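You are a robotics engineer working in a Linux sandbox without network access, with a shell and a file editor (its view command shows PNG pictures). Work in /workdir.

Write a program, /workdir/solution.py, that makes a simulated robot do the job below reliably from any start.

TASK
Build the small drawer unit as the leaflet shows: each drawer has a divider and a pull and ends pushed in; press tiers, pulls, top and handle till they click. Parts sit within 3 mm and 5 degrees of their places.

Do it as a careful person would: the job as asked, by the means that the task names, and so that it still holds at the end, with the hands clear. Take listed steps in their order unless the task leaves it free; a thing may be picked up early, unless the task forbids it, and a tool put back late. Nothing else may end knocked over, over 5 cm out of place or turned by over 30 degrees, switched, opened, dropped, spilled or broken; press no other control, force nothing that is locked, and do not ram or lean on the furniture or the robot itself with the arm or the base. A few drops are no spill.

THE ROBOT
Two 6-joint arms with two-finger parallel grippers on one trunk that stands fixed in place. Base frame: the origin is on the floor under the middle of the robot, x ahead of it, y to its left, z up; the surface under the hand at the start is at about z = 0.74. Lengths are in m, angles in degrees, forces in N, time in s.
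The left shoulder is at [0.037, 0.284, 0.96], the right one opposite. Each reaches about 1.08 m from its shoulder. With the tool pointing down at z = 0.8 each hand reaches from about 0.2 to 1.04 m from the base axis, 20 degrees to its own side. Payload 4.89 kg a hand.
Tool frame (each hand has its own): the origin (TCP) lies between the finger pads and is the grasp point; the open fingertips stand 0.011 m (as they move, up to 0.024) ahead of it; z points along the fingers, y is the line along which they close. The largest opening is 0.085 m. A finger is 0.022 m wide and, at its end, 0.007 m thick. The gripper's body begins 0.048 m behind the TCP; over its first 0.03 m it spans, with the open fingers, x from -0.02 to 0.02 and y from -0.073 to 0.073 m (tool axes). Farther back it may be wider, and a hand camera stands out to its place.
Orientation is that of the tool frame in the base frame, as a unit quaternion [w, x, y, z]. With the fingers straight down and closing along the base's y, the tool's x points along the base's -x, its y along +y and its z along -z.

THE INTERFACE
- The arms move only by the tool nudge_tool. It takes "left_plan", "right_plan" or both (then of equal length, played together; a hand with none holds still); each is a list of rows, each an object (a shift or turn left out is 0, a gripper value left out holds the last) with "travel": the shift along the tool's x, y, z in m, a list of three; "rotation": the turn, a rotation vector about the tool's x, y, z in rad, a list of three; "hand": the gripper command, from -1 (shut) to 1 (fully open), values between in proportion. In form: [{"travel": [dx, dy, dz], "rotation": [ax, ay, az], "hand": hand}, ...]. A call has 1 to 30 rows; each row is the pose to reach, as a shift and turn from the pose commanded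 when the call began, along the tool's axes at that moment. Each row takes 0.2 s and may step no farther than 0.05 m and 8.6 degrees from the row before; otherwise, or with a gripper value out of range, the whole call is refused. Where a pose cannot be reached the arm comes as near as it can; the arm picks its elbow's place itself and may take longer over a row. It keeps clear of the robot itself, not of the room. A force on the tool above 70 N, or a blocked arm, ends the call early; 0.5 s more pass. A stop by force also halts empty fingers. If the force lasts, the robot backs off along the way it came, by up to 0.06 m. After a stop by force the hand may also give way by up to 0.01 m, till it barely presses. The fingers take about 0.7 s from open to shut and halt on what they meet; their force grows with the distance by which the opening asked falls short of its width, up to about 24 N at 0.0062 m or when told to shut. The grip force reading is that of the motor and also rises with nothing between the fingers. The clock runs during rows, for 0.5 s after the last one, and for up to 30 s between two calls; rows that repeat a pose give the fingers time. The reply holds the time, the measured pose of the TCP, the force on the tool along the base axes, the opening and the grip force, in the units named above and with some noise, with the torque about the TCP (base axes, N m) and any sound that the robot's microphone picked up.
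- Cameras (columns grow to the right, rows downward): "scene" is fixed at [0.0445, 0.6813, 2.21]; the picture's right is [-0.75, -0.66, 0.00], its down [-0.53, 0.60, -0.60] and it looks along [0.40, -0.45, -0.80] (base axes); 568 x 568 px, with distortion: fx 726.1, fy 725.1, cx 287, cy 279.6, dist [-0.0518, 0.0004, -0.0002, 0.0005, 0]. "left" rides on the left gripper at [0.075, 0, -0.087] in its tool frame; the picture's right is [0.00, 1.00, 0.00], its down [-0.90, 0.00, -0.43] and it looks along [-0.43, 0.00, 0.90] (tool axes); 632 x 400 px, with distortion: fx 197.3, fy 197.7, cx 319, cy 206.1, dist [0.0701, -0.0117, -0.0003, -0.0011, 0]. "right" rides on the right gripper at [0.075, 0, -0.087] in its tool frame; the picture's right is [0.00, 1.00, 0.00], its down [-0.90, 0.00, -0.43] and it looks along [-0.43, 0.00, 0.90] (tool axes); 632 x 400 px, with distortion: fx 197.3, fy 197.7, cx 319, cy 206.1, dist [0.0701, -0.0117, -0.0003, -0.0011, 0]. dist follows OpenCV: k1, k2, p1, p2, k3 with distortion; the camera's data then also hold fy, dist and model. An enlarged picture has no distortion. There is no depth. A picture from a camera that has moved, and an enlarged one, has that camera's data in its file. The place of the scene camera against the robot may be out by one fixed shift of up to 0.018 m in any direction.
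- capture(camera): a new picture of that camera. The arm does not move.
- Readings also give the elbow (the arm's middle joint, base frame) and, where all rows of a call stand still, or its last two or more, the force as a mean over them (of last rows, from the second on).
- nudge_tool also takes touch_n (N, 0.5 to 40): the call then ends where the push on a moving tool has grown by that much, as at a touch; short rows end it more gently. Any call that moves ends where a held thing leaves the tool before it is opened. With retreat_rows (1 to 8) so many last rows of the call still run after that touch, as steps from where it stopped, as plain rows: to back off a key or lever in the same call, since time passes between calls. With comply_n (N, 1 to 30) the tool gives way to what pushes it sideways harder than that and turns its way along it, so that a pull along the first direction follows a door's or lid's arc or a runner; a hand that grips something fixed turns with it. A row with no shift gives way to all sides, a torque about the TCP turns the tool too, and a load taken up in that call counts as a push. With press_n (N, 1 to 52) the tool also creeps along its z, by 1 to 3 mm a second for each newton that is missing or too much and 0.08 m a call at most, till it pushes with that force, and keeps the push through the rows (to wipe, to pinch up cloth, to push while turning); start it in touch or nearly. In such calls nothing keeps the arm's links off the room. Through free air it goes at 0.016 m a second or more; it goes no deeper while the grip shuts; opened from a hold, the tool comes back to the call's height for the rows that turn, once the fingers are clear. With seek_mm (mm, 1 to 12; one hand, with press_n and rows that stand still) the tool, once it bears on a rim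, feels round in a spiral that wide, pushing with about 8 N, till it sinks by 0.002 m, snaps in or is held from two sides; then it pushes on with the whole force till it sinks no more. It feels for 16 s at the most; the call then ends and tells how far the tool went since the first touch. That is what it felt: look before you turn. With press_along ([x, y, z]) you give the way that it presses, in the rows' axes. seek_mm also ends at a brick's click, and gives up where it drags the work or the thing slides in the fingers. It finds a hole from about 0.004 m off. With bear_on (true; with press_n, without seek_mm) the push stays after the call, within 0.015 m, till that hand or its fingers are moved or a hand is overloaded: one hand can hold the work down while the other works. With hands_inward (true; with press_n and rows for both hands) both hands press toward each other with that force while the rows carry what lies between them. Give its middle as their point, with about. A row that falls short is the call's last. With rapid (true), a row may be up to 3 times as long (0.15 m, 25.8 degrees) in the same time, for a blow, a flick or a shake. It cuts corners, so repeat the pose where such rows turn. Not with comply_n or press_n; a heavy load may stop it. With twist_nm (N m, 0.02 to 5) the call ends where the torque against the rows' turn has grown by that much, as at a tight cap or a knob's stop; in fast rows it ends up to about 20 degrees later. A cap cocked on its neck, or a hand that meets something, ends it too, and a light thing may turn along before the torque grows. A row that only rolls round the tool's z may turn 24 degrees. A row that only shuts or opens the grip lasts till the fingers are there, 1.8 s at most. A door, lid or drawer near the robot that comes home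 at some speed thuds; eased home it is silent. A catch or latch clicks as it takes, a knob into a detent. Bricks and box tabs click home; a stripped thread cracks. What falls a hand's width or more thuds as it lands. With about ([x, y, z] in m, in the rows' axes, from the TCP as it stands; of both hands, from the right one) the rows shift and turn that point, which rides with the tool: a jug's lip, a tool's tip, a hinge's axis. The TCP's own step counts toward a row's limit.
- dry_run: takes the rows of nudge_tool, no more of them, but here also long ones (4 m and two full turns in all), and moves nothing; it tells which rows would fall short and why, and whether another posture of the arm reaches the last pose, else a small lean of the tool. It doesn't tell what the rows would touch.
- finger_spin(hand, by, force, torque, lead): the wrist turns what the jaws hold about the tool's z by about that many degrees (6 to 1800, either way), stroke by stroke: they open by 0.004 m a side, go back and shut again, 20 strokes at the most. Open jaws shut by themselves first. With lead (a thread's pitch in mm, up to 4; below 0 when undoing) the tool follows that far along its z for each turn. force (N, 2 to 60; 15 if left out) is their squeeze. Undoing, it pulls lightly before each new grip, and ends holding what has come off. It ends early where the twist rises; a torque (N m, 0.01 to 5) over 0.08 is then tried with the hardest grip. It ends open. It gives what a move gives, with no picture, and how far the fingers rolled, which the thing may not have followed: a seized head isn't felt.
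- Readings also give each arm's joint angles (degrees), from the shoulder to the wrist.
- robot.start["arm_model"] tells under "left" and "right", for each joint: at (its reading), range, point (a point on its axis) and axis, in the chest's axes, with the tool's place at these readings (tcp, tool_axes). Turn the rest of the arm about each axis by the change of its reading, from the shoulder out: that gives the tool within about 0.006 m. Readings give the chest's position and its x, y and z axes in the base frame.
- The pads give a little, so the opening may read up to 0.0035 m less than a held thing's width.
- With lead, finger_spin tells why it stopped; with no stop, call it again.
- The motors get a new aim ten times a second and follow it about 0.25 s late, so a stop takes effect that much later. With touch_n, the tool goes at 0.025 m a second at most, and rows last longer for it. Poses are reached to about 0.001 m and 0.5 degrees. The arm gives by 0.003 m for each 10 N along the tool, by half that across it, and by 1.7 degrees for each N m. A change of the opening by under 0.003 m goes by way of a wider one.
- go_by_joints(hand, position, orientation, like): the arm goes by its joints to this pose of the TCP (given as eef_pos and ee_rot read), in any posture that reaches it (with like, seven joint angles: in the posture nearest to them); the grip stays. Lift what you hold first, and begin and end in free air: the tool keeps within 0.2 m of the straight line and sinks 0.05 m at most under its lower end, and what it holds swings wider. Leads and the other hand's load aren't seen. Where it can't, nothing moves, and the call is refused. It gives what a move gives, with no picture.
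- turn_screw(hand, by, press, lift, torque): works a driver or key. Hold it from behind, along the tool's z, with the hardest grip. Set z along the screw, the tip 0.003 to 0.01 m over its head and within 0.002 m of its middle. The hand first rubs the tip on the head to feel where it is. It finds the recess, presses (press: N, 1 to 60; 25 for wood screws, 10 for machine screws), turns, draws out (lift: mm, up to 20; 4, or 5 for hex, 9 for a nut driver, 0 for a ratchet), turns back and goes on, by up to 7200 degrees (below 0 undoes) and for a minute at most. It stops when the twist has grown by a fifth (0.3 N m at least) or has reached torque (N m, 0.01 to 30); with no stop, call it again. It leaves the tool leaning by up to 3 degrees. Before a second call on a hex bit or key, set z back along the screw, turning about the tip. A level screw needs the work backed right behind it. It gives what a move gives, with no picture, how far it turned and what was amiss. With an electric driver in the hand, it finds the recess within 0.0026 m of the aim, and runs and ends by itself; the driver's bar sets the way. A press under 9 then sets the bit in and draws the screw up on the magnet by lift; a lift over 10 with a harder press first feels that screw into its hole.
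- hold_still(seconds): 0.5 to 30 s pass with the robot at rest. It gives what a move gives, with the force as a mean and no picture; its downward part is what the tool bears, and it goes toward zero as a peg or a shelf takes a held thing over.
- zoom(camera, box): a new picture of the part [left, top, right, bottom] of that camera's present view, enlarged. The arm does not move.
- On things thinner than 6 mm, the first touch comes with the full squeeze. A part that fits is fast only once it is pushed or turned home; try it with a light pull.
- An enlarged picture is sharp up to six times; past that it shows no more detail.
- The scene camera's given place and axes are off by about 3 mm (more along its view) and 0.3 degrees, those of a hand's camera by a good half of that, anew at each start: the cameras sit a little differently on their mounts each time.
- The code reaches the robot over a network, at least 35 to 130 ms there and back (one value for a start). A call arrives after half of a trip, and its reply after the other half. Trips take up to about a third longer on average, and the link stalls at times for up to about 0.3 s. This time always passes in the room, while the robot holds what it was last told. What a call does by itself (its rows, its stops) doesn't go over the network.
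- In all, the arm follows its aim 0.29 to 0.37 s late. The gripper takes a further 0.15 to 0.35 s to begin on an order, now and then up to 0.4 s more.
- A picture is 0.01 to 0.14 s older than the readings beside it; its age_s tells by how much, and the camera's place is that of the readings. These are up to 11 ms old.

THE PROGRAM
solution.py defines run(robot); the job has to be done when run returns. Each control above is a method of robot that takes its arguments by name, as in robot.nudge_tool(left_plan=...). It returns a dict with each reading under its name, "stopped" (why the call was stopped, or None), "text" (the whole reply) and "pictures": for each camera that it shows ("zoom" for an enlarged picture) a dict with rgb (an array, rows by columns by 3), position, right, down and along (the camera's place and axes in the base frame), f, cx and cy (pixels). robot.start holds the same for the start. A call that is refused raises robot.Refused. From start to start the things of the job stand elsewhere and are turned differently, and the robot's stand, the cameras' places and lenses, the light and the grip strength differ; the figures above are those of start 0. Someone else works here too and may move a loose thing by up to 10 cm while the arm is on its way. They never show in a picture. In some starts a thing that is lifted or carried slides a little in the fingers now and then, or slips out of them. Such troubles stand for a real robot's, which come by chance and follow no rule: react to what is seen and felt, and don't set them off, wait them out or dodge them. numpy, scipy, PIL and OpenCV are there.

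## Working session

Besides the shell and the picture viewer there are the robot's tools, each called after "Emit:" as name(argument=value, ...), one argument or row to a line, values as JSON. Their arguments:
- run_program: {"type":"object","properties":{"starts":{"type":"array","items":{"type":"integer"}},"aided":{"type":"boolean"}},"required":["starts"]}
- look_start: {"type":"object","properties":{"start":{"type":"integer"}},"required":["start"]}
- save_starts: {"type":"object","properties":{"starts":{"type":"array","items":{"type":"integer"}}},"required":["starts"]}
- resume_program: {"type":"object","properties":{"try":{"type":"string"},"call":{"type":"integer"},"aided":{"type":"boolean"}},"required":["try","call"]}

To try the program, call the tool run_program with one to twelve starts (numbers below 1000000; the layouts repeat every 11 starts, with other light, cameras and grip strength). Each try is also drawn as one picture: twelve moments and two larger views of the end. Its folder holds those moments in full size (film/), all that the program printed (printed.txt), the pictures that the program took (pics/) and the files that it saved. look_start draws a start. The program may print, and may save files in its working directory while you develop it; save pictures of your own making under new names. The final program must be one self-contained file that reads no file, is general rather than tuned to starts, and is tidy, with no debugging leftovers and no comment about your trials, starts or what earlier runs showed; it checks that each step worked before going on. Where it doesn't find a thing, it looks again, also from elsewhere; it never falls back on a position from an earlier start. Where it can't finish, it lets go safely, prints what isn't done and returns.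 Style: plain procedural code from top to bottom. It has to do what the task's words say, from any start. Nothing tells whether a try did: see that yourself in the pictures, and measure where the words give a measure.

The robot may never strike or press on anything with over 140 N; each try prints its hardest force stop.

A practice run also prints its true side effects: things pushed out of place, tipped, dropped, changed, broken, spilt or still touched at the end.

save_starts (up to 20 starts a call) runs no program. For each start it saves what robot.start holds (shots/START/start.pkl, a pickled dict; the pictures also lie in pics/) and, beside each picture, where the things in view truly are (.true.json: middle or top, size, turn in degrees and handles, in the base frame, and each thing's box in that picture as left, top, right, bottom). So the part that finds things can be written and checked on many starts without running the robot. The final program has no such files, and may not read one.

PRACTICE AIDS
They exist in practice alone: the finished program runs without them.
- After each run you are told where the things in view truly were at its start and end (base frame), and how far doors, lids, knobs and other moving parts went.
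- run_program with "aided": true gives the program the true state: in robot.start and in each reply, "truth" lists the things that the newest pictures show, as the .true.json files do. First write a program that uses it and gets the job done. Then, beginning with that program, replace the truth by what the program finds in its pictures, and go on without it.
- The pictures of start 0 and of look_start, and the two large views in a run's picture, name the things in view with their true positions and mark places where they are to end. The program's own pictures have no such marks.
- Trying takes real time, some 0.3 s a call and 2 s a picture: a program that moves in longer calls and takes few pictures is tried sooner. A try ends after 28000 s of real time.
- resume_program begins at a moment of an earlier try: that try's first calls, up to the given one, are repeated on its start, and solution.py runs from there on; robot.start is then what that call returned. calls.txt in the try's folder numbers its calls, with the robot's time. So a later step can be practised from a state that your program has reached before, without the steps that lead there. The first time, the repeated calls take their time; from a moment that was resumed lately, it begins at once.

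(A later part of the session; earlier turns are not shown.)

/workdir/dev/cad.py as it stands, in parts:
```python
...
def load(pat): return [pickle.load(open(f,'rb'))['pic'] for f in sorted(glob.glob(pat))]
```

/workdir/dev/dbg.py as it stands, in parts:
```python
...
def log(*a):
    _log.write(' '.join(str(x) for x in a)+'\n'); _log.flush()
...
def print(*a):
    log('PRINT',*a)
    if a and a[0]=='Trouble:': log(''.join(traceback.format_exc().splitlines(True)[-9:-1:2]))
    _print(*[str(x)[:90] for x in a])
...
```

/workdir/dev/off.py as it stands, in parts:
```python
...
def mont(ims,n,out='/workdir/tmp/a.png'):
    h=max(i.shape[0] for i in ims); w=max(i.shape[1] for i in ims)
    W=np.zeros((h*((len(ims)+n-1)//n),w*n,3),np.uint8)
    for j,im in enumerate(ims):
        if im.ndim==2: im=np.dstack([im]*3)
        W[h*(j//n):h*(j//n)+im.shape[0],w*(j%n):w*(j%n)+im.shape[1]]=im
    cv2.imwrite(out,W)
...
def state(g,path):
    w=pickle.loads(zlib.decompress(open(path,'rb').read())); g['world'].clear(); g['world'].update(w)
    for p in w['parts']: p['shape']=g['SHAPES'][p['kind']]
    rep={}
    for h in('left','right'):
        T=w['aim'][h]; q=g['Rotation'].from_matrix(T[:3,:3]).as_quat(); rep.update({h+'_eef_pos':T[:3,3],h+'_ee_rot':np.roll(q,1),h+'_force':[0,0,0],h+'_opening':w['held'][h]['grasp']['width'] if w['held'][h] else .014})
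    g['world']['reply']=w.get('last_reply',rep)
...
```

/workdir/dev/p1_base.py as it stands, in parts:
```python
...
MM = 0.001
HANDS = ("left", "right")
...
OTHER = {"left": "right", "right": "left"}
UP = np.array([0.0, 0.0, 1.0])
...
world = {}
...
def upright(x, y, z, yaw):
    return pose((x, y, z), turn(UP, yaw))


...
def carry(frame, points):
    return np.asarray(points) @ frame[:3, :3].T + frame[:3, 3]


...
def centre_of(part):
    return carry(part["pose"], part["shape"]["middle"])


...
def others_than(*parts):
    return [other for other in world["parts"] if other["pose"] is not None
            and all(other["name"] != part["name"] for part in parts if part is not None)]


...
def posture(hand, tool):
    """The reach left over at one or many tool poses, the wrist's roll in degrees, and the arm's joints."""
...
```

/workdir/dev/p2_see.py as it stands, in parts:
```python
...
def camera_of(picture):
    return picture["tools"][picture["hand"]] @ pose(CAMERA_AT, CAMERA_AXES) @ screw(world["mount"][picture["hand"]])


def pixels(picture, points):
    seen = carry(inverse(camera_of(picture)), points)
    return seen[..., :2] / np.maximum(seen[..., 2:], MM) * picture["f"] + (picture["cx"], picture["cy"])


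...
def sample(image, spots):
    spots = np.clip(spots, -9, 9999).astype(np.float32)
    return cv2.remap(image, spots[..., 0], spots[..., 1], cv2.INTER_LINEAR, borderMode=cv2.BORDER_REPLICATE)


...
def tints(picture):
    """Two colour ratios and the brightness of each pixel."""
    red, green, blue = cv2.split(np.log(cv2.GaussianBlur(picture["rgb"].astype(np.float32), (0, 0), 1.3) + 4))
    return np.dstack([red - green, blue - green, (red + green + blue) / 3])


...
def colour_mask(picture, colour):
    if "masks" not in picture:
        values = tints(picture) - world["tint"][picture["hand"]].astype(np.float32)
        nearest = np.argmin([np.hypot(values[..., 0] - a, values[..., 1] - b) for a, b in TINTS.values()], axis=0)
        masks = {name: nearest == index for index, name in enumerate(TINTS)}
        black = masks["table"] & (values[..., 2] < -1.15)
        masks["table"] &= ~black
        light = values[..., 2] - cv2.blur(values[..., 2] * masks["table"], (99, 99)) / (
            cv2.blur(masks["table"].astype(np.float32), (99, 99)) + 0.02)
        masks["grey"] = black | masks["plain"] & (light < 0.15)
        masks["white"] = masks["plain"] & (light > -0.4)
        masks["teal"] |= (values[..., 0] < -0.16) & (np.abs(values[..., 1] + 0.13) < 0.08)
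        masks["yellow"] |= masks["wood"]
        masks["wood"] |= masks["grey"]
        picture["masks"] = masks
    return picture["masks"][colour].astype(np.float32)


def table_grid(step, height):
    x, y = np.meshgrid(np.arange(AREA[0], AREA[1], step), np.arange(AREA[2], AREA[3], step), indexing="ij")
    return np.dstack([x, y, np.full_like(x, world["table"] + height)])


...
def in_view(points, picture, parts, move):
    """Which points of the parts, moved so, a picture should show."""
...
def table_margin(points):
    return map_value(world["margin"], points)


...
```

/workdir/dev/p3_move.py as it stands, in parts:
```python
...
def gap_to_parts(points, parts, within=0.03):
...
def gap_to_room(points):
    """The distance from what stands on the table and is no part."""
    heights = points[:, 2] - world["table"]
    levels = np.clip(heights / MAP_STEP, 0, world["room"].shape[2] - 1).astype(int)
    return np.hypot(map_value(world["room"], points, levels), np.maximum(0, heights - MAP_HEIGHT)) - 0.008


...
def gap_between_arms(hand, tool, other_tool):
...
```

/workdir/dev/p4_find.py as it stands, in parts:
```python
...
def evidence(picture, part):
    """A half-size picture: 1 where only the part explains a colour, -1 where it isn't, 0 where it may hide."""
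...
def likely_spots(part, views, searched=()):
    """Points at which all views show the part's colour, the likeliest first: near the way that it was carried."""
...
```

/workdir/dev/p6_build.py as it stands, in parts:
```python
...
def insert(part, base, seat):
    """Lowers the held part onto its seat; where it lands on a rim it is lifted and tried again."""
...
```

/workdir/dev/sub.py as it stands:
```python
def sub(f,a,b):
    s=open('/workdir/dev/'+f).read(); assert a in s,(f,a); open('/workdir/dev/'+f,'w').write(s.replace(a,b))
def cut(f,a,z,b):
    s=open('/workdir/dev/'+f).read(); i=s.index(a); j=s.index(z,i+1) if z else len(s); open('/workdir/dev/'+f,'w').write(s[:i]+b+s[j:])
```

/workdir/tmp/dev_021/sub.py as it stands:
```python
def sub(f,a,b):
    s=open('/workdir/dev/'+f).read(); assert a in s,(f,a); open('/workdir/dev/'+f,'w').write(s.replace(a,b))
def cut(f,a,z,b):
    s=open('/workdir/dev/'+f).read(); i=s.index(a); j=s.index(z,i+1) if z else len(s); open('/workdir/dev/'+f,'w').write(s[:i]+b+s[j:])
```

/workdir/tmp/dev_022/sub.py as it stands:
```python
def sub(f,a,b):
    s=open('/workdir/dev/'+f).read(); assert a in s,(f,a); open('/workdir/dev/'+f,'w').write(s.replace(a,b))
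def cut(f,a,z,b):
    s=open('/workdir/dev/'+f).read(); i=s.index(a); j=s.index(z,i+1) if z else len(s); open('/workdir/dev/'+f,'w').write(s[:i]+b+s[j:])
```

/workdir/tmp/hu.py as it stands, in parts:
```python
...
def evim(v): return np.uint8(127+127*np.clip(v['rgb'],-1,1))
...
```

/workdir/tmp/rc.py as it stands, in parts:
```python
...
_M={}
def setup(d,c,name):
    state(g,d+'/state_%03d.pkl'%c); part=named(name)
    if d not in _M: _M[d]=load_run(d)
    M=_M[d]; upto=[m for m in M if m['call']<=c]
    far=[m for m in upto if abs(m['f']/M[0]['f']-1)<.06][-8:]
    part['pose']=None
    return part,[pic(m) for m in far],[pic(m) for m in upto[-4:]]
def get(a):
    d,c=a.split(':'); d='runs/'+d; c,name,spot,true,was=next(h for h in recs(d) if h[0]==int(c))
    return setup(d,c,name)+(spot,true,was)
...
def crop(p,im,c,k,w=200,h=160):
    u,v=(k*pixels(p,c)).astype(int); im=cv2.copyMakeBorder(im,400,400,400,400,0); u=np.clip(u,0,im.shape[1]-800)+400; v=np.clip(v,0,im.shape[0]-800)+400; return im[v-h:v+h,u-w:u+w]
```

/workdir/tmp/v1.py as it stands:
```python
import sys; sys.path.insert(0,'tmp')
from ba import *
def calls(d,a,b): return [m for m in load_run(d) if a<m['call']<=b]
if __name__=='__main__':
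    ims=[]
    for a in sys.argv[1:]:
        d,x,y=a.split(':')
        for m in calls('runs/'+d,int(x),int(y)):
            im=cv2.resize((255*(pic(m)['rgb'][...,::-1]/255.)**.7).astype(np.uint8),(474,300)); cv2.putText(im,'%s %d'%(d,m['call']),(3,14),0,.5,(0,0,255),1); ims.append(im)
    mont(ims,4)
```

View /workdir/runs/031_start41/film.png

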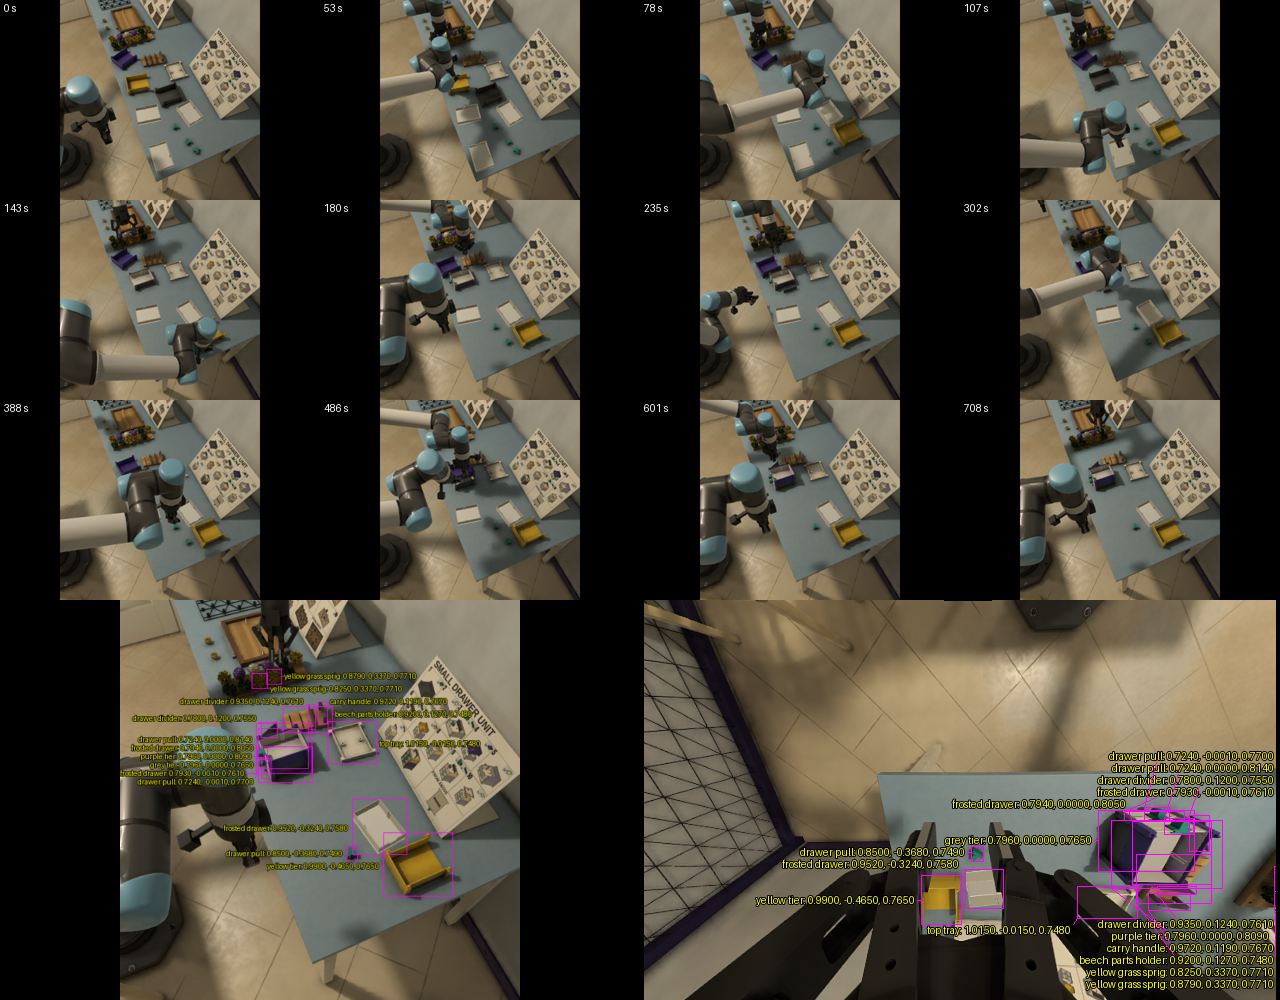

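```bash
cd /workdir && cat dev/off.py; cat > tmp/t14.py <<'EOF'
import sys; sys.path.insert(0,'tmp')
from rc import *
for a in sys.argv[1:]:
    d,c=a.split(':'); state(g,'runs/%s/state_%03d.pkl'%(d,int(c)))
    print(a); print(world['reply']['text'][:700] if 'text' in world['reply'] else '')
    for h in HANDS:
        T=world['aim'][h]; sp,roll,J=posture(h,T)
        print(h,np.round(T[:3,3],3),'z',np.round(T[:3,2],2),'spare %.3f roll %.0f'%(sp,roll),world['reply'][h+'_joint angles'],'gap',round(gap_between_arms(h,T,world['aim'][OTHER[h]]),3))
EOF
python tmp/t14.py 031_start41:338 031_start41:340 031_start41:180 031_start42:207 031_start42:604 031_start42:660 031_start40:566
```

```text
# offline helpers
import sys,pickle,json,glob,numpy as np,cv2
def load_code(*parts):
    g={}
    exec(compile(''.join(open(f'/workdir/dev/{p}.py').read()+'\n\n' for p in parts),'code','exec'),g)
    return g
def truth(s):
    t=json.load(open(f'/workdir/shots/{s%11}/pics/000_scene.true.json'))['things']
    for c in('left','right'):
        for u in json.load(open(f'/workdir/shots/{s%11}/pics/000_{c}.true.json'))['things']:
            if not any(v['name']==u['name'] and np.allclose(v['centre'],u['centre'],atol=.002) for v in t): t.append(u)
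    return t
class Fake:
    def __init__(s,start): s.start=start
def survey(g,s):
    d=pickle.load(open(f'/workdir/runs/007_start{s}/survey.pkl','rb'))
    g['begin'](Fake(d['start'])); return d['pics']
def overlay(g,pic,parts,k=2,gamma=.7):
    im=cv2.resize((255*(pic['rgb']/255.)**gamma).astype(np.uint8)[...,::-1],None,fx=k,fy=k,interpolation=cv2.INTER_CUBIC).copy()
    for part in parts:
        if part['pose'] is None: continue
        P,uv,n=g['edge_samples']([part],np.eye(4),pic,1)
        if len(P)<2: continue
        st,pl=g['edge_peaks'](pic,uv,n,3); a=(st*np.exp(-.5*(pl/.8)**2)).max(1)
        for p,o in zip(uv,a):
            cv2.circle(im,tuple(np.round(((p+.5)*k-.5)*4).astype(int)),3,(0,255,0) if o>.35 else (0,0,255),-1,cv2.LINE_AA,2)
    return im
def mont(ims,n,out='/workdir/tmp/a.png'):
    h=max(i.shape[0] for i in ims); w=max(i.shape[1] for i in ims)
    W=np.zeros((h*((len(ims)+n-1)//n),w*n,3),np.uint8)
    for j,im in enumerate(ims):
        if im.ndim==2: im=np.dstack([im]*3)
        W[h*(j//n):h*(j//n)+im.shape[0],w*(j%n):w*(j%n)+im.shape[1]]=im
    cv2.imwrite(out,W)
def plan_view(g,w,title='',extra=(),k=380):
    A=g['AREA']; h=(w['room']==0).sum(2)
    im=np.dstack([np.clip(h*3+(h>0)*40,0,255),(w['margin']>0)*70,(w['margin']>0)*70]).astype(np.uint8)
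    im=cv2.resize(im,None,fx=k*.005,fy=k*.005,interpolation=cv2.INTER_NEAREST)
    C=dict(yellow=(0,220,220),purple=(220,0,160),grey=(170,170,170),white=(255,255,255),teal=(120,220,0),wood=(0,110,200))
    def px(P): return np.round((P[:,1::-1]-(A[2],A[0]))*k*4).astype(np.int32)
    for p in list(w['parts'])+list(extra):
        if p['pose'] is None: continue
        c=C.get(p['colour'],(0,0,255))
        cv2.polylines(im,[cv2.convexHull(px(g['carry'](p['pose'],p['shape']['corners'])))],True,c,1,cv2.LINE_AA,2)
        if p['kind'] in('tier','drawer','pull'): cv2.polylines(im,[px(g['carry'](p['pose'],[(0,0,0),(0,-.04,0)]))],False,c,1,cv2.LINE_AA,2)
    for y in(-.42,.42): cv2.circle(im,tuple(map(int,px(np.array([[.06,y,0]]))[0])),int(.925*k*4),(0,160,0),1,cv2.LINE_AA,2)
    cv2.putText(im,title,(3,18),0,.6,(0,0,255),2); return im
import zlib
def state(g,path):
    w=pickle.loads(zlib.decompress(open(path,'rb').read())); g['world'].clear(); g['world'].update(w)
    for p in w['parts']: p['shape']=g['SHAPES'][p['kind']]
    rep={}
    for h in('left','right'):
        T=w['aim'][h]; q=g['Rotation'].from_matrix(T[:3,:3]).as_quat(); rep.update({h+'_eef_pos':T[:3,3],h+'_ee_rot':np.roll(q,1),h+'_force':[0,0,0],h+'_opening':w['held'][h]['grasp']['width'] if w['held'][h] else .014})
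    g['world']['reply']=w.get('last_reply',rep)
def runpic(g,f,hand,opening=.085):
    p=json.load(open(f[:-4]+'.json')); p['rgb']=cv2.imread(f)[...,::-1].copy()
    U,_,V=np.linalg.svd(np.array([p['right'],p['down'],p['along']]).T); p['given']=g['pose'](p['position'],U@V); p['hand']=hand
    p['grippers']=[(p['given']@g['inverse'](g['pose'](g['CAMERA_AT'],g['CAMERA_AXES'])),opening)]; return p

ALL=('p1_base','p2_see','p3_move','p4_find','p5_job','p6_build')
031_start41:338
clock: 697.9
left_eef_pos: [0.8532, 0.1653, 0.922]
left_ee_rot: [0.107, 0.831, 0.516, -0.178]
left_force: [-0.6, -0.5, -0.3]
left_ft_torque: [-0.01, 0.01, 0.01]
left_opening: 0.0142
left_grip_force: 0.0
left_joint angles: [2.2, 56.6, 0.0, 38.1, 84.1, 68.3, -116.1]
left_elbow: [0.4162, 0.3971, 1.1937]
left hand out of reach, approached as far as the arm can: row 1 (row 1: the arm would meet the other arm; short by 0.012 m and 2.0 degrees)
right_eef_pos: [0.6151, 0.1449, 0.8861]
right_ee_rot: [0.368, 0.239, 0.893, -0.1]
right_force: [0.2, 0.2, -0.1]
right_ft_torque: [-0.03, -0.02, -0.02]
right_opening: 0.0355
right_grip_force: 0.1
right_joint angles: [47.9, 49.1, 0.0, 71.7, 132.4, 133.6, 73.1]
left [0.853 0.165 0.922] z [-0.19 -0.36 -0.91] spare 0.045 roll 116 [2.2, 56.6, 0.0, 38.1, 84.1, 68.3, -116.1] gap 0.108
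right [0.616 0.144 0.886] z [ 0.61 -0.35 -0.71] spare 0.155 roll 73 [47.9, 49.1, 0.0, 71.7, 132.4, 133.6, 73.1] gap 0.108
031_start41:340
clock: 700.3
left_eef_pos: [0.851, 0.1664, 1.009]
left_ee_rot: [0.107, 0.831, 0.516, -0.178]
left_force: [1.0, -1.0, -0.7]
left_ft_torque: [-0.01, 0.0, 0.02]
left_opening: 0.0142
left_grip_force: 0.1
left_joint angles: [2.2, 56.7, 0.0, 25.2, 71.3, 68.3, -116.2]
left_elbow: [0.4155, 0.4002, 1.1937]
left hand out of reach, approached as far as the arm can: row 1 (row 1: the arm would meet the other arm; short by 0.025 m and 0.0 degrees)
right_eef_pos: [0.6151, 0.1449, 0.8861]
right_ee_rot: [0.368, 0.239, 0.893, -0.1]
right_force: [0.2, 0.2, 0.6]
right_ft_torque: [0.01, 0.02, 0.03]
right_opening: 0.0355
right_grip_force: 0.0
right_joint angles: [47.9, 49.1, 0.0, 71.7, 132.4, 133.6, 73.1]
right_
left [0.851 0.166 1.009] z [-0.19 -0.36 -0.91] spare 0.020 roll 116 [2.2, 56.7, 0.0, 25.2, 71.3, 68.3, -116.2] gap 0.116
right [0.616 0.144 0.886] z [ 0.61 -0.35 -0.71] spare 0.155 roll 73 [47.9, 49.1, 0.0, 71.7, 132.4, 133.6, 73.1] gap 0.116
031_start41:180
clock: 362.3
left_eef_pos: [0.5903, -0.0992, 1.0554]
left_ee_rot: [0.37, -0.237, 0.893, 0.097]
left_force: [0.4, -0.7, 1.1]
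left_ft_torque: [0.01, 0.0, 0.02]
left_opening: 0.0142
left_grip_force: 0.1
left_joint angles: [46.9, 32.6, 0.0, 74.3, 120.0, 133.3, 71.4]
left_elbow: [0.212, 0.2477, 1.318]
left hand out of reach, approached as far as the arm can: row 6 (row 6: the arm would meet the other arm; short by 0.019 m and 0.0 degrees)
right_eef_pos: [0.7441, -0.1867, 0.8366]
right_ee_rot: [-0.268, 0.654, -0.653, -0.272]
right_force: [0.0, 0.0, -0.1]
right_ft_torque: [0.0, -0.01, 0.0]
right_opening: 0.0139
right_grip_force: 0.0
right_joint angles: [-6.0, 41.5, 0.0, 89.9, 125.1, 45.5, -98.7]
ri
left [ 0.59  -0.099  1.055] z [ 0.61  0.35 -0.71] spare 0.166 roll -71 [46.9, 32.6, 0.0, 74.3, 120.0, 133.3, 71.4] gap 0.125
right [ 0.745 -0.187  0.836] z [-0.    0.71 -0.71] spare 0.239 roll -99 [-6.0, 41.5, 0.0, 89.9, 125.1, 45.5, -98.7] gap 0.125
031_start42:207
clock: 482.3
left_eef_pos: [0.9955, 0.2906, 0.9066]
left_ee_rot: [0.331, -0.462, 0.8, 0.192]
left_force: [0.3, 0.6, 0.4]
left_ft_torque: [-0.04, -0.04, -0.01]
left_opening: 0.0138
left_grip_force: 0.1
left_joint angles: [9.5, 70.9, 0.0, 27.0, 117.2, 131.6, 62.1]
left_elbow: [0.4539, 0.3459, 1.0959]
right_eef_pos: [0.4625, 0.0598, 0.876]
right_ee_rot: [0.28, 0.048, 0.957, -0.057]
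right_force: [0.3, -0.1, 0.7]
right_ft_torque: [-0.04, 0.0, 0.01]
right_opening: 0.0354
right_grip_force: 0.1
right_joint angles: [48.6, 28.1, 0.0, 108.4, 153.2, 119.2, 50.0]
right_elbow: [0.185, -0.2639, 1.3322]
right hand out of reach, approached as far as the arm can: row 7 (row 7: the arm would meet the other arm
left [0.996 0.291 0.907] z [ 0.35  0.61 -0.71] spare 0.023 roll -62 [9.5, 70.9, 0.0, 27.0, 117.2, 131.6, 62.1] gap 0.179
right [0.462 0.06  0.876] z [ 0.53 -0.14 -0.84] spare 0.339 roll 50 [48.6, 28.1, 0.0, 108.4, 153.2, 119.2, 50.0] gap 0.179
031_start42:604
clock: 1383.8
left_eef_pos: [0.9791, 0.3552, 0.9688]
left_ee_rot: [0.209, -0.253, 0.943, 0.055]
left_force: [0.0, 1.0, 0.4]
left_ft_torque: [-0.02, -0.02, 0.04]
left_opening: 0.0138
left_grip_force: 0.0
left_joint angles: [-1.3, 54.7, 0.0, 43.3, 120.3, 101.6, 26.4]
left_elbow: [0.4056, 0.4228, 1.2036]
right_eef_pos: [0.4754, 0.1098, 0.8751]
right_ee_rot: [0.289, 0.306, 0.905, -0.057]
right_force: [-0.2, 0.0, 0.0]
right_ft_torque: [0.02, -0.02, 0.0]
right_opening: 0.0353
right_grip_force: 0.0
right_joint angles: [52.0, 35.3, 0.0, 92.7, 133.5, 123.9, 87.6]
right_elbow: [0.2059, -0.2229, 1.3047]
right hand out of reach, approached as far as the arm can: row 3 (row 3: the arm would meet the othe
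left [0.98  0.355 0.97 ] z [ 0.37  0.21 -0.91] spare 0.056 roll -26 [-1.3, 54.7, 0.0, 43.3, 120.3, 101.6, 26.4] gap 0.176
right [0.475 0.11  0.875] z [ 0.49 -0.28 -0.83] spare 0.253 roll 88 [52.0, 35.3, 0.0, 92.7, 133.5, 123.9, 87.6] gap 0.176
031_start42:660
clock: 1521.1
left_eef_pos: [0.9362, 0.286, 0.9289]
left_ee_rot: [0.331, -0.461, 0.801, 0.19]
left_force: [-0.4, 1.4, -0.7]
left_ft_torque: [-0.01, 0.02, -0.01]
left_opening: 0.0138
left_grip_force: 0.2
left_joint angles: [10.4, 57.8, 0.0, 49.7, 126.2, 131.6, 63.2]
left_elbow: [0.4133, 0.3471, 1.1858]
right_eef_pos: [0.5411, 0.0748, 0.9086]
right_ee_rot: [0.181, 0.518, 0.829, -0.111]
right_force: [0.8, 0.8, -0.2]
right_ft_torque: [-0.02, -0.01, 0.02]
right_opening: 0.0353
right_grip_force: 0.0
right_joint angles: [42.7, 37.4, 0.0, 76.1, 106.2, 113.4, 108.1]
right_elbow: [0.2443, -0.2393, 1.3006]
right hand out of reach, approached as far as the arm can: row 9 (row 9: the arm would meet the o
left [0.936 0.286 0.929] z [ 0.35  0.61 -0.71] spare 0.075 roll -63 [10.4, 57.8, 0.0, 49.7, 126.2, 131.6, 63.2] gap 0.064
right [0.541 0.075 0.909] z [ 0.18 -0.37 -0.91] spare 0.173 roll 108 [42.7, 37.4, 0.0, 76.1, 106.2, 113.4, 108.1] gap 0.064
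031_start40:566
clock: 1168.7
left_eef_pos: [0.9965, 0.2943, 0.9077]
left_ee_rot: [0.331, -0.463, 0.8, 0.192]
left_force: [0.1, -0.3, 0.8]
left_ft_torque: [-0.01, -0.02, 0.02]
left_opening: 0.0
left_grip_force: 16.0
left_joint angles: [9.2, 70.9, 0.0, 26.9, 117.1, 131.4, 62.0]
left_elbow: [0.4533, 0.3463, 1.1024]
right_eef_pos: [0.583, 0.1083, 0.9526]
right_ee_rot: [0.199, 0.244, 0.947, -0.056]
right_force: [-0.5, -0.1, 0.9]
right_ft_torque: [0.0, 0.01, -0.01]
right_opening: 0.0351
right_grip_force: 0.1
right_joint angles: [42.1, 35.8, 0.0, 75.8, 119.4, 112.7, 69.5]
right_elbow: [0.2404, -0.2467, 1.3053]
right hand out of reach, approached as far as the arm can: row 15 (row 15: the arm would meet the other 
left [0.996 0.293 0.907] z [ 0.35  0.61 -0.71] spare 0.022 roll -62 [9.2, 70.9, 0.0, 26.9, 117.1, 131.4, 62.0] gap 0.096
right [0.583 0.108 0.953] z [ 0.35 -0.2  -0.91] spare 0.172 roll 70 [42.1, 35.8, 0.0, 75.8, 119.4, 112.7, 69.5] gap 0.096
```

```bash
cd /workdir && cat > tmp/hs.py <<'EOF'
# hunt cases
import sys; sys.path.insert(0,'tmp')
from rc import *
from rc import _M
def hunts(d):
    L=open(d+'/log.txt').read().split('\n')
    return [(int(m[1]),m[2]) for m in (re.match(r'== state (\d+) hunt (.*) real',l) for l in L) if m]
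def truths(d,c,part):
    M=_M[d]; out=[]
    near=[m for m in M if m['call']<=c]; far=[m for m in near if abs(m['f']/M[0]['f']-1)<.06][-8:]
    for m in far:
        for t in m['truth'] or []:
            if 'centre' in t and part['kind'] in t['name'].split()[-1]:
                c0=np.array(t['centre'])
                if all(np.linalg.norm(c0-centre_of(o))>.012 for o in others_than(part) if o['kind']==part['kind']) and all(np.linalg.norm(c0-o[0])>.01 for o in out): out.append((c0,t.get('yaw'),t.get('tilt')))
    return out
def survey_pics(d,c):
    L=open(d+'/log.txt').read().split('\n'); i=next(i for i,l in enumerate(L) if l.startswith('== state %d hunt'%c))
    j=max(k for k in range(i) if L[k].startswith('>> survey')); c0=int(L[j+1].split()[0][1:])
    return [pic(m) for m in _M[d] if c0<m['call']<=c0+11]
def case(d,c,name):
    part,_,_=setup(d,c,name); return part,survey_pics(d,c),truths(d,c,part)
if __name__=='__main__':
    seen=[]
    for d in sorted(glob.glob('runs/%s*'%sys.argv[1])):
        for c,name in hunts(d):
            part,far,tr=case(d,c,name)
            key=(d,[np.round(t[0],2).tolist() for t in tr])
            if key in seen: continue
            seen.append(key); t=time.time()
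            sp=likely_spots(part,[evidence(p,part) for p in far])
            print('%s:%d'%(d[5:],c),name,[(np.round(t[0]*1000).astype(int).tolist(),t[1],t[2],next(((k,int(1000*np.linalg.norm(s-t[0]))) for k,s in enumerate(sp) if np.linalg.norm(s-t[0])<.05),'MISS')) for t in tr],'%.0fs'%(time.time()-t),flush=True)
EOF
timeout 570 python tmp/hs.py 031
```

```text
031_start39:102 divider 3 [([841, 120, 755], -30.0, 0, 'MISS')] 1s
031_start39:142 divider 1 [([797, 118, 744], -2.0, 95, (0, 35)), ([849, 130, 741], -14.0, 90, (0, 19))] 1s
031_start39:174 divider 2 [([797, 118, 744], -2.0, 95, (0, 12)), ([840, 15, 755], -90.0, 0, 'MISS')] 1s
031_start39:217 divider 1 [([840, 15, 755], -90.0, 0, 'MISS'), ([870, -182, 741], 42.0, 90, (0, 3))] 1s
031_start39:246 divider 2 [([796, 134, 741], 2.0, 90, (0, 14)), ([840, 15, 755], -90.0, 0, 'MISS')] 1s
031_start39:374 yellow tier [([719, -167, 765], 78.0, 0, (0, 22))] 1s
031_start39:470 divider 2 [([726, 208, 741], -69.0, 90, (0, 3)), ([840, 15, 755], -90.0, 0, 'MISS')] 1s
031_start40:101 divider 1 [([840, 153, 755], -60.0, 0, (1, 19))] 1s
031_start40:140 divider 1 [([840, 153, 755], -60.0, 0, (1, 19)), ([843, 270, 755], 0.0, 0, 'MISS')] 1s
031_start40:148 divider 2 [([843, 270, 755], 0.0, 0, 'MISS')] 1s
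031_start40:204 divider 1 [([809, 165, 755], -60.0, 0, (0, 25)), ([843, 270, 755], 0.0, 0, 'MISS')] 1s
031_start40:315 divider 3 [([843, 270, 755], 0.0, 0, 'MISS'), ([825, 135, 755], -30.0, 0, 'MISS')] 1s
031_start41:107 divider 1 [([811, -90, 755], -180.0, 0, (1, 46))] 1s
031_start41:171 divider 1 [([882, -181, 755], -180.0, 0, (2, 14))] 1s
031_start41:304 divider 2 [([780, 120, 755], -150.0, 0, 'MISS')] 1s
031_start42:102 divider 3 [([708, 74, 755], 0.0, 0, 'MISS')] 1s
031_start42:160 divider 2 [([901, 165, 755], -150.0, 0, (1, 19)), ([708, 74, 755], 0.0, 0, 'MISS')] 1s
031_start42:277 divider 1 [([780, 180, 755], -60.0, 0, (0, 7)), ([708, 74, 755], 0.0, 0, 'MISS')] 1s
031_start42:342 divider 1 [([749, 239, 755], -60.0, 0, (1, 25)), ([708, 74, 755], 0.0, 0, 'MISS')] 1s
031_start42:485 divider 1 [([704, 192, 755], -150.0, 0, 'MISS'), ([708, 74, 755], 0.0, 0, 'MISS')] 1s
031_start42:683 divider 2 [([704, 192, 755], -150.0, 0, 'MISS')] 1s
031_start42:741 divider 1 [([704, 192, 755], -150.0, 0, 'MISS'), ([825, -224, 755], 0.0, 0, 'MISS')] 1s
031_start42:894 divider 1 [([825, -224, 755], 0.0, 0, (1, 9))] 1s
031_start42:964 handle [([841, 135, 760], -121.0, 0, (0, 24))] 1s
031_start43:101 divider 1 [([855, -15, 755], 0.0, 0, 'MISS')] 1s
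031_start43:157 divider 1 [([856, -14, 741], -1.0, 90, (0, 16)), ([857, -33, 755], -3.0, 0, (0, 27))] 1s
031_start43:165 divider 3 [([856, -14, 741], -1.0, 90, (0, 11))] 1s
031_start43:196 divider 2 [([856, 151, 755], -180.0, 0, (0, 2))] 1s
031_start43:229 divider 2 [([780, -166, 755], 180.0, 0, 'MISS')] 1s
031_start43:270 divider 1 [([780, -166, 755], 180.0, 0, 'MISS'), ([870, -104, 755], -3.0, 0, 'MISS')] 1s
031_start45:104 divider 2 [([781, 90, 755], -30.0, 0, 'MISS')] 1s
031_start45:162 divider 1 [([815, 127, 755], -120.0, 0, 'MISS'), ([776, 81, 741], -30.0, 90, (0, 4))] 1s
031_start45:171 divider 2 [([815, 127, 755], -120.0, 0, 'MISS')] 1s
031_start45:202 divider 2 [([826, 120, 741], -124.0, 90, (0, 20)), ([822, 162, 744], -64.0, 92, (0, 23))] 1s
031_start45:210 divider 3 [([826, 120, 741], -124.0, 90, (0, 22))] 1s
031_start45:265 divider 1 [([854, -137, 741], -148.0, 90, (0, 2))] 1s
031_start45:391 divider 2 [([702, 130, 741], 129.0, 90, (0, 2))] 1s
031_start45:552 divider 3 [([727, 165, 741], 21.0, 90, (0, 2))] 1s
031_start45:636 handle [([856, 76, 760], 120.0, 0, (2, 5))] 1s
031_start46:109 divider 1 [([885, 134, 755], -90.0, 0, (0, 14))] 1s
031_start46:141 divider 2 [([781, 180, 755], 0.0, 0, (0, 10))] 1s
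031_start46:173 divider 1 [([749, -165, 755], -90.0, 0, 'MISS')] 1s
031_start46:231 divider 1 [([737, -165, 741], -91.0, 90, (0, 10)), ([759, -165, 758], 0.0, 4, (0, 26))] 1s
031_start46:239 divider 2 [([737, -165, 741], -91.0, 90, (0, 25))] 1s
031_start46:325 pull 1 [([810, -145, 749], -10.0, 0, (0, 5))] 1s
031_start46:364 pull 1 [([778, -360, 749], -90.0, 0, (0, 9))] 1s
031_start46:413 divider 3 [([825, 225, 755], -90.0, 0, 'MISS')] 1s
031_start46:594 divider 3 [([765, 194, 755], -89.0, 0, (1, 15))] 1s
031_start46:674 handle [([780, 60, 760], -180.0, 0, 'MISS')] 1s
031_start49:91 divider 3 [([840, 30, 755], -60.0, 0, 'MISS')] 1s
031_start49:148 divider 2 [([839, 134, 755], 0.0, 0, 'MISS'), ([840, 30, 755], -60.0, 0, 'MISS')] 1s
031_start49:221 divider 2 [([704, -225, 755], 0.0, 0, (0, 12)), ([840, 30, 755], -60.0, 0, 'MISS')] 1s
031_start49:341 pull 1 [([897, -282, 749], -148.0, 0, (0, 7))] 1s
031_start49:420 divider 1 [([823, 43, 755], -57.0, 0, (0, 17)), ([849, 33, 741], -57.0, 90, (0, 17))] 1s
031_start49:428 divider 3 [([849, 33, 741], -57.0, 90, (0, 3))] 1s
031_start49:473 divider 1 [([705, 242, 755], -57.0, 0, (2, 17)), ([870, 43, 741], -57.0, 90, (0, 5))] 1s
031_start49:481 divider 3 [([705, 242, 755], -57.0, 0, 'MISS')] 1s
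```

```bash
cd /workdir && cat > tmp/t15.py <<'EOF'
import sys; sys.path.insert(0,'tmp')
from hs import *
ims=[]
for a in sys.argv[1:]:
    d,c=a.split(':'); d='runs/031_start'+d; c=int(c); part,far,tr=case(d,c,dict(hunts(d))[c]); c0=[t for t in tr if t[2]<10][0][0]
    ims+=[cv2.resize(crop(p,(255*(p['rgb'][...,::-1]/255.)**.7).astype(np.uint8),c0,1,60,60),(180,180)) for p in far]
    ims+=[cv2.resize(crop(p,evim(evidence(p,part)),c0,.5,30,30),(180,180)) for p in far]
mont(ims,8)
EOF
python tmp/t15.py 39:102 41:304 42:102 43:229
```

```text
(no output)
```

View /workdir/tmp/a.png

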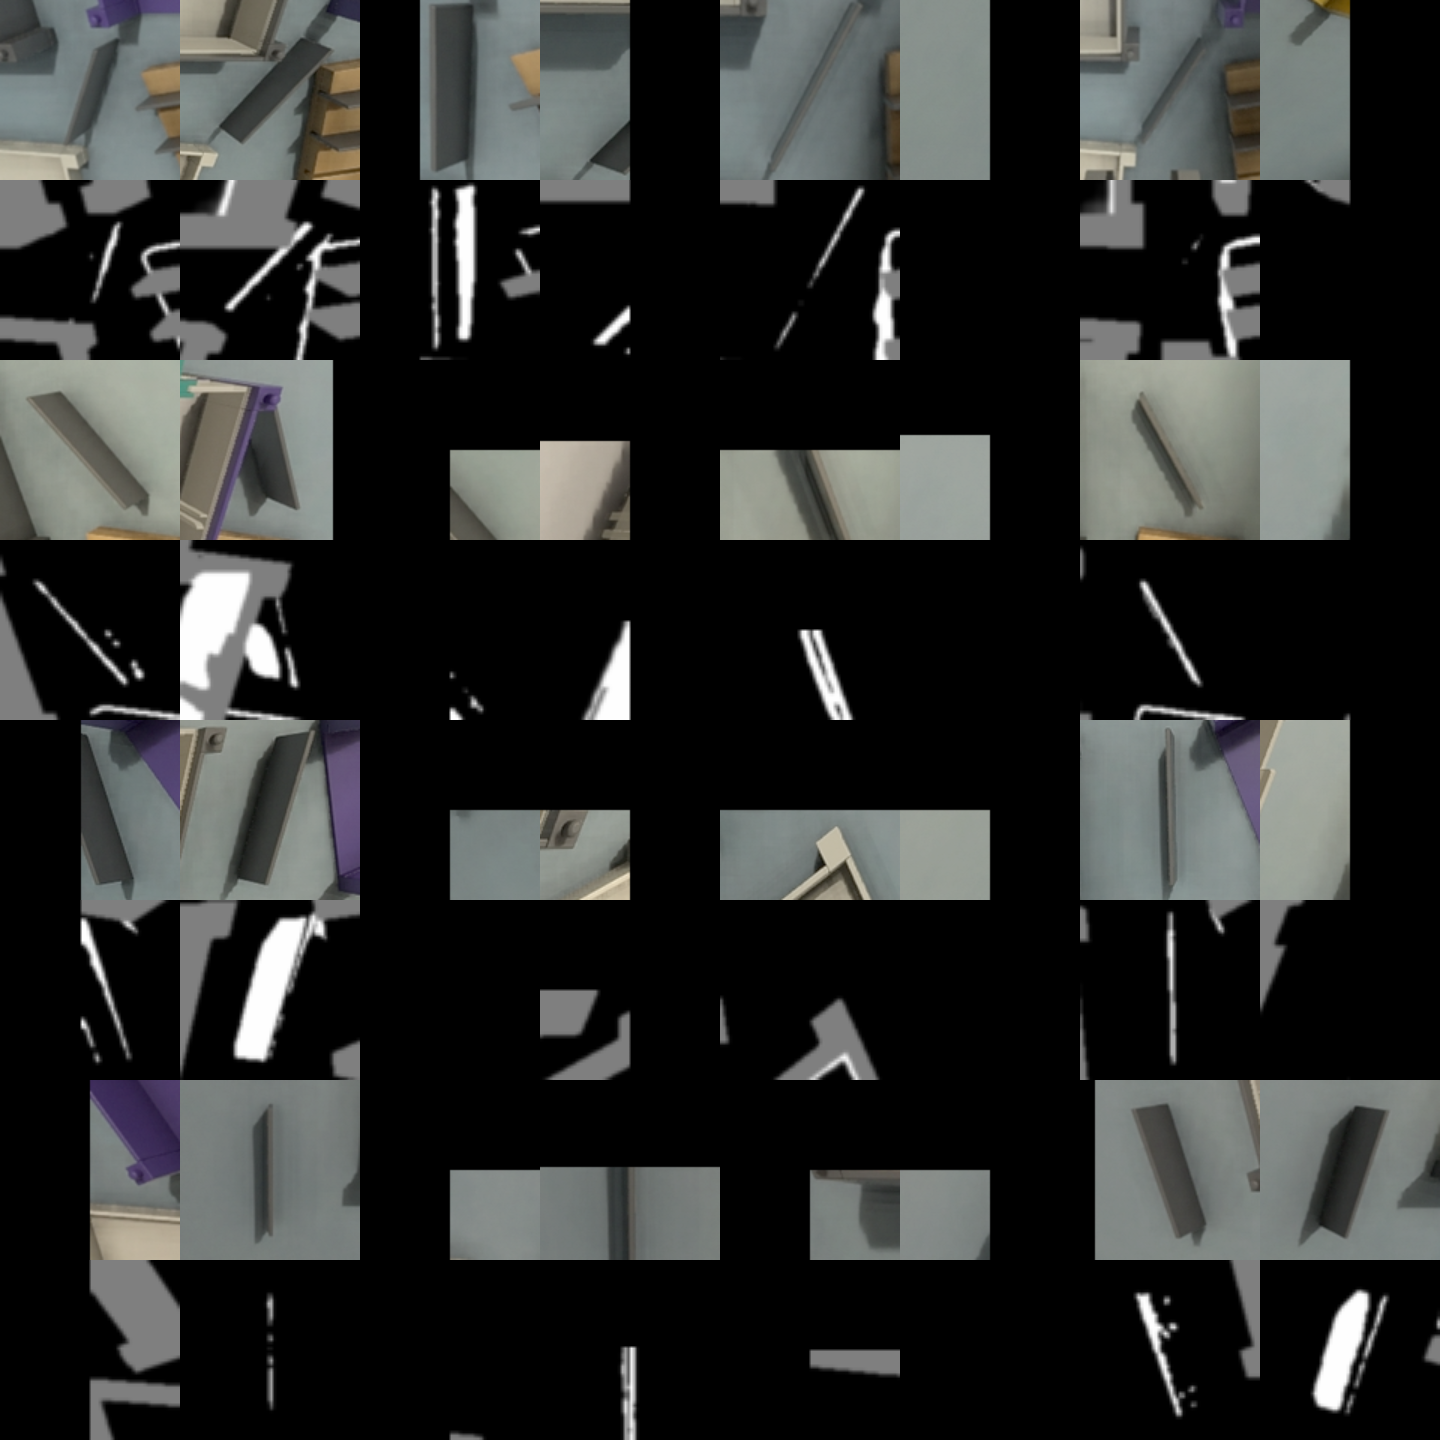

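```bash
cd /workdir && cat > tmp/mk.py <<'EOF'
import sys; sys.path.insert(0,'tmp')
from hs import *
seen=[]; C=[]
for d in sorted(glob.glob('runs/%s*'%sys.argv[1])):
    for c,name in hunts(d):
        part,far,tr=case(d,c,name); key=(d,[np.round(t[0],2).tolist() for t in tr])
        if key in seen or not tr: continue
        seen.append(key); C.append((d,c,name))
pickle.dump(C,open('tmp/cases%s.pkl'%sys.argv[1],'wb')); print(len(C))
EOF
python tmp/mk.py 031; cat > tmp/t16.py <<'EOF'
import sys; sys.path.insert(0,'tmp')
from hs import *
F={};S={}
for d,c,name in pickle.load(open('tmp/cases031.pkl','rb')):
    part,far,tr=case(d,c,name)
    for t in tr:
        if part['kind']!='divider' or t[2]>2: continue
        T=upright(*t[0][:2],world['table'],t[1])
        pts=carry(T,[(x,0,z) for x in np.arange(-35,36,5)*MM for z in np.arange(6,25,3)*MM])
        for p in far:
            v=tints(p)-world['tint'][p['hand']].astype(np.float32); m=colour_mask(p,'table')
            loc=cv2.blur(v[...,2]*m,(99,99))/(cv2.blur(m,(99,99))+.02); v=np.dstack([v,v[...,2]-loc])
            ray=camera_of(p)[:3,3]-t[0]; ray/=np.linalg.norm(ray)
            q=pts[in_view(pts,p,[],np.eye(4))]
            if abs(ray@T[:3,1])>.25 and len(q): F.setdefault(d,[]).append(sample(v,pixels(p,q)[None])[0])
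            G=table_grid(.005,0).reshape(-1,3); G=G[(table_margin(G)>.02)&(gap_to_room(G+.004*UP)>.03)&(np.linalg.norm(G-t[0],axis=1)>.08)]; G=G[gap_to_parts(G,others_than())>.004]; G=G[in_view(G,p,[],np.eye(4))]
            S.setdefault(d,[]).append(sample(v,pixels(p,G)[None])[0])
np.set_printoptions(precision=2,suppress=True,linewidth=200)
for d in F:
    f=np.vstack(F[d]); s=np.vstack(S[d]); s=s[np.hypot(s[:,0],s[:,1])<.15]; sh=s[s[:,3]<-.4]
    print(d[-2:],'face r',np.percentile(f[:,0],[10,50,90]),'b',np.percentile(f[:,1],[10,50,90]),'L',np.percentile(f[:,3],[10,50,90]),'| table L',np.percentile(s[:,3],[.3,1,3,10]),'shadow r',np.percentile(sh[:,0],[10,50,90]),'b',np.percentile(sh[:,1],[10,50,90]))
EOF
timeout 550 python tmp/t16.py
```

```text
57
39 face r [0.   0.04 0.07] b [-0.03 -0.02  0.02] L [-0.8  -0.64 -0.41] | table L [-0.8  -0.49 -0.22 -0.09] shadow r [-0.01  0.02  0.12] b [-0.07 -0.04  0.  ]
40 face r [0.02 0.05 0.09] b [-0.06 -0.02  0.  ] L [-1.29 -0.84 -0.54] | table L [-1.02 -0.68 -0.33 -0.1 ] shadow r [-0.03 -0.    0.06] b [-0.06 -0.01  0.02]
41 face r [0.02 0.06 0.11] b [-0.11 -0.03  0.  ] L [-1.29 -0.92 -0.61] | table L [-0.72 -0.47 -0.22 -0.09] shadow r [-0.03 -0.01  0.04] b [-0.07 -0.01  0.02]
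42 face r [0.01 0.06 0.09] b [-0.04 -0.02  0.01] L [-1.29 -0.83 -0.55] | table L [-0.92 -0.59 -0.28 -0.09] shadow r [-0.01  0.02  0.06] b [-0.07 -0.02  0.01]
43 face r [0.01 0.06 0.1 ] b [-0.05 -0.03  0.  ] L [-1.17 -0.83 -0.58] | table L [-1.12 -0.7  -0.29 -0.1 ] shadow r [-0.02  0.02  0.08] b [-0.08 -0.02  0.03]
45 face r [0.02 0.07 0.08] b [-0.09 -0.02 -0.  ] L [-1.09 -0.6  -0.35] | table L [-0.77 -0.54 -0.24 -0.07] shadow r [-0.03  0.    0.04] b [-0.05 -0.    0.03]
46 face r [0.04 0.07 0.1 ] b [-0.08 -0.04  0.01] L [-0.82 -0.62 -0.45] | table L [-0.89 -0.61 -0.28 -0.09] shadow r [-0.02  0.01  0.04] b [-0.08 -0.02  0.03]
49 face r [0.04 0.05 0.08] b [-0.05 -0.03 -0.01] L [-1.19 -0.6  -0.43] | table L [-0.96 -0.65 -0.33 -0.1 ] shadow r [-0.02  0.01  0.07] b [-0.07 -0.03  0.01]
```

```bash
cd /workdir && cat >> tmp/t16.py <<'EOF'
f=np.vstack([np.vstack(F[d]) for d in F]); s=np.vstack([np.vstack(S[d]) for d in F]); s=s[np.hypot(s[:,0],s[:,1])<.15]
def old(v): return (v[:,2]<-1.15)|(np.hypot(v[:,0]-.13,v[:,1]+.1)<np.hypot(v[:,0],v[:,1]))&(v[:,3]<.15)
print('old',old(f).mean(),old(s).mean())
for k in(0,4,8,12,20):
  for L0 in(-.3,-.4,-.5,-.6):
    new=lambda v:old(v)|(v[:,3]<np.minimum(-.25,L0+k*(v[:,0]-.04)))
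    print(k,L0,'%.2f %.4f'%(new(f).mean(),new(s).mean()),[round(new(np.vstack(F[d])).mean(),2).item() for d in F])
EOF
timeout 550 python tmp/t16.py | tail -21
```

```text
old 0.4486668438302773 0.009373741376494058
0 -0.3 1.00 0.0313 [0.98, 1.0, 1.0, 1.0, 1.0, 0.97, 1.0, 1.0]
0 -0.4 0.98 0.0241 [0.92, 0.99, 1.0, 1.0, 1.0, 0.88, 0.99, 0.98]
0 -0.5 0.92 0.0195 [0.8, 0.95, 0.97, 0.98, 0.97, 0.74, 0.95, 0.83]
0 -0.6 0.80 0.0157 [0.63, 0.85, 0.92, 0.88, 0.92, 0.56, 0.8, 0.58]
4 -0.3 0.99 0.0224 [0.95, 1.0, 1.0, 1.0, 1.0, 1.0, 1.0, 1.0]
4 -0.4 0.98 0.0181 [0.89, 1.0, 1.0, 1.0, 1.0, 0.95, 1.0, 0.99]
4 -0.5 0.95 0.0148 [0.81, 0.97, 1.0, 1.0, 0.98, 0.86, 0.99, 0.9]
4 -0.6 0.85 0.0126 [0.59, 0.83, 0.98, 0.96, 0.94, 0.78, 0.97, 0.71]
8 -0.3 0.99 0.0175 [0.9, 1.0, 1.0, 1.0, 1.0, 1.0, 1.0, 1.0]
8 -0.4 0.97 0.0150 [0.85, 0.98, 1.0, 1.0, 0.99, 1.0, 1.0, 0.99]
8 -0.5 0.94 0.0131 [0.74, 0.93, 1.0, 1.0, 0.98, 0.94, 1.0, 0.91]
8 -0.6 0.87 0.0117 [0.57, 0.84, 1.0, 0.98, 0.93, 0.79, 0.99, 0.79]
12 -0.3 0.98 0.0153 [0.85, 0.98, 1.0, 1.0, 0.99, 1.0, 1.0, 1.0]
12 -0.4 0.95 0.0136 [0.78, 0.94, 1.0, 1.0, 0.98, 0.99, 1.0, 0.97]
12 -0.5 0.92 0.0124 [0.68, 0.9, 1.0, 0.99, 0.96, 0.95, 1.0, 0.91]
12 -0.6 0.86 0.0114 [0.55, 0.83, 0.99, 0.96, 0.92, 0.84, 0.99, 0.82]
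20 -0.3 0.94 0.0135 [0.77, 0.92, 0.99, 0.98, 0.96, 0.96, 1.0, 0.98]
20 -0.4 0.92 0.0126 [0.69, 0.89, 0.98, 0.97, 0.95, 0.94, 1.0, 0.95]
20 -0.5 0.89 0.0118 [0.62, 0.86, 0.98, 0.95, 0.93, 0.9, 1.0, 0.9]
20 -0.6 0.85 0.0112 [0.53, 0.82, 0.97, 0.94, 0.91, 0.88, 0.99, 0.84]
```

```bash
cd /workdir && cat > tmp/ed.py <<'EOF'
import sys; sys.path.insert(0,'dev')
from sub import *
sub('p2_see.py','''        masks["grey"] = black | masks["plain"] & (light < 0.15)
''','''        dim = masks["table"] & (light < np.minimum(-0.25, 8 * values[..., 0] - 0.72))
        masks["grey"] = black | dim | masks["plain"] & (light < 0.15)
''')
EOF
python tmp/ed.py; cat > tmp/t17.py <<'EOF'
import sys; sys.path.insert(0,'tmp')
from hs import *
R={}
for d,c,name in pickle.load(open('tmp/cases%s.pkl'%sys.argv[1],'rb')):
    part,far,tr=case(d,c,name)
    sp=likely_spots(part,[evidence(p,part) for p in far])
    t=min(tr,key=lambda t:np.linalg.norm((np.array(part['trail'])-t[0])[:,:2],axis=1).min()) if part['trail'] else tr[0]
    rk=[next(((k,int(1000*np.linalg.norm(s-t[0]))) for k,s in enumerate(sp) if np.linalg.norm(s-t[0])<.05),(9,0)) for t in tr]
    k=int(np.argmin([r[0] for r in rk])); R.setdefault((part['kind'],tr[k][2]<10),[]).append(rk[k][0])
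    if rk[k][0]>0: print('%s:%d'%(d[5:],c),name,[(np.round(t[0]*1000).astype(int).tolist(),t[1],t[2]) for t in tr],rk,np.round(np.array(sp)*1000).astype(int).tolist(),flush=True)
for k in R: print(k,collections.Counter(R[k]))
EOF
timeout 570 python tmp/t17.py 031
```

```text
031_start39:102 divider 3 [([841, 120, 755], -30.0, 0)] [(3, 19)] [[690, 35, 743], [820, 500, 792], [1085, 445, 813], [825, 130, 757]]
031_start40:148 divider 2 [([843, 270, 755], 0.0, 0)] [(1, 14)] [[690, 0, 742], [855, 265, 749], [840, 175, 763], [1085, 445, 812]]
031_start40:315 divider 3 [([843, 270, 755], 0.0, 0), ([825, 135, 755], -30.0, 0)] [(9, 0), (2, 18)] [[770, -50, 756], [695, 5, 784], [810, 145, 756], [760, 55, 798]]
031_start41:304 divider 2 [([780, 120, 755], -150.0, 0)] [(2, 28)] [[800, -65, 755], [840, 50, 790], [805, 125, 741], [750, -10, 783]]
031_start42:102 divider 3 [([708, 74, 755], 0.0, 0)] [(1, 18)] [[680, -50, 743], [725, 70, 750], [600, -30, 757], [600, -285, 785]]
031_start42:485 divider 1 [([704, 192, 755], -150.0, 0), ([708, 74, 755], 0.0, 0)] [(9, 0), (2, 18)] [[730, -110, 764], [770, 0, 792], [725, 70, 750], [685, -55, 785]]
031_start43:101 divider 1 [([855, -15, 755], 0.0, 0)] [(2, 15)] [[670, -45, 743], [690, 55, 743], [840, -15, 750], [750, 85, 743]]
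031_start45:104 divider 2 [([781, 90, 755], -30.0, 0)] [(1, 12)] [[690, -30, 743], [770, 95, 757], [800, 225, 743], [1080, 445, 820]]
031_start45:171 divider 2 [([815, 127, 755], -120.0, 0)] [(1, 17)] [[690, -30, 743], [825, 140, 750], [805, 230, 743], [1080, 445, 820]]
031_start46:674 handle [([780, 60, 760], -180.0, 0)] [(3, 26)] [[755, -90, 743], [760, -5, 743], [1110, 450, 799], [760, 60, 743]]
031_start49:91 divider 3 [([840, 30, 755], -60.0, 0)] [(3, 11)] [[690, -65, 743], [790, 110, 743], [735, -115, 743], [835, 40, 757]]
031_start49:481 divider 3 [([705, 242, 755], -57.0, 0)] [(9, 0)] [[785, -5, 785], [695, -70, 785], [790, 100, 743], [770, -115, 785]]
('divider', True) Counter({0: 22, 1: 4, 2: 4, 3: 2, 9: 1})
('divider', False) Counter({0: 17})
('tier', True) Counter({0: 1})
('handle', True) Counter({0: 2, 3: 1})
('pull', True) Counter({0: 3})
```

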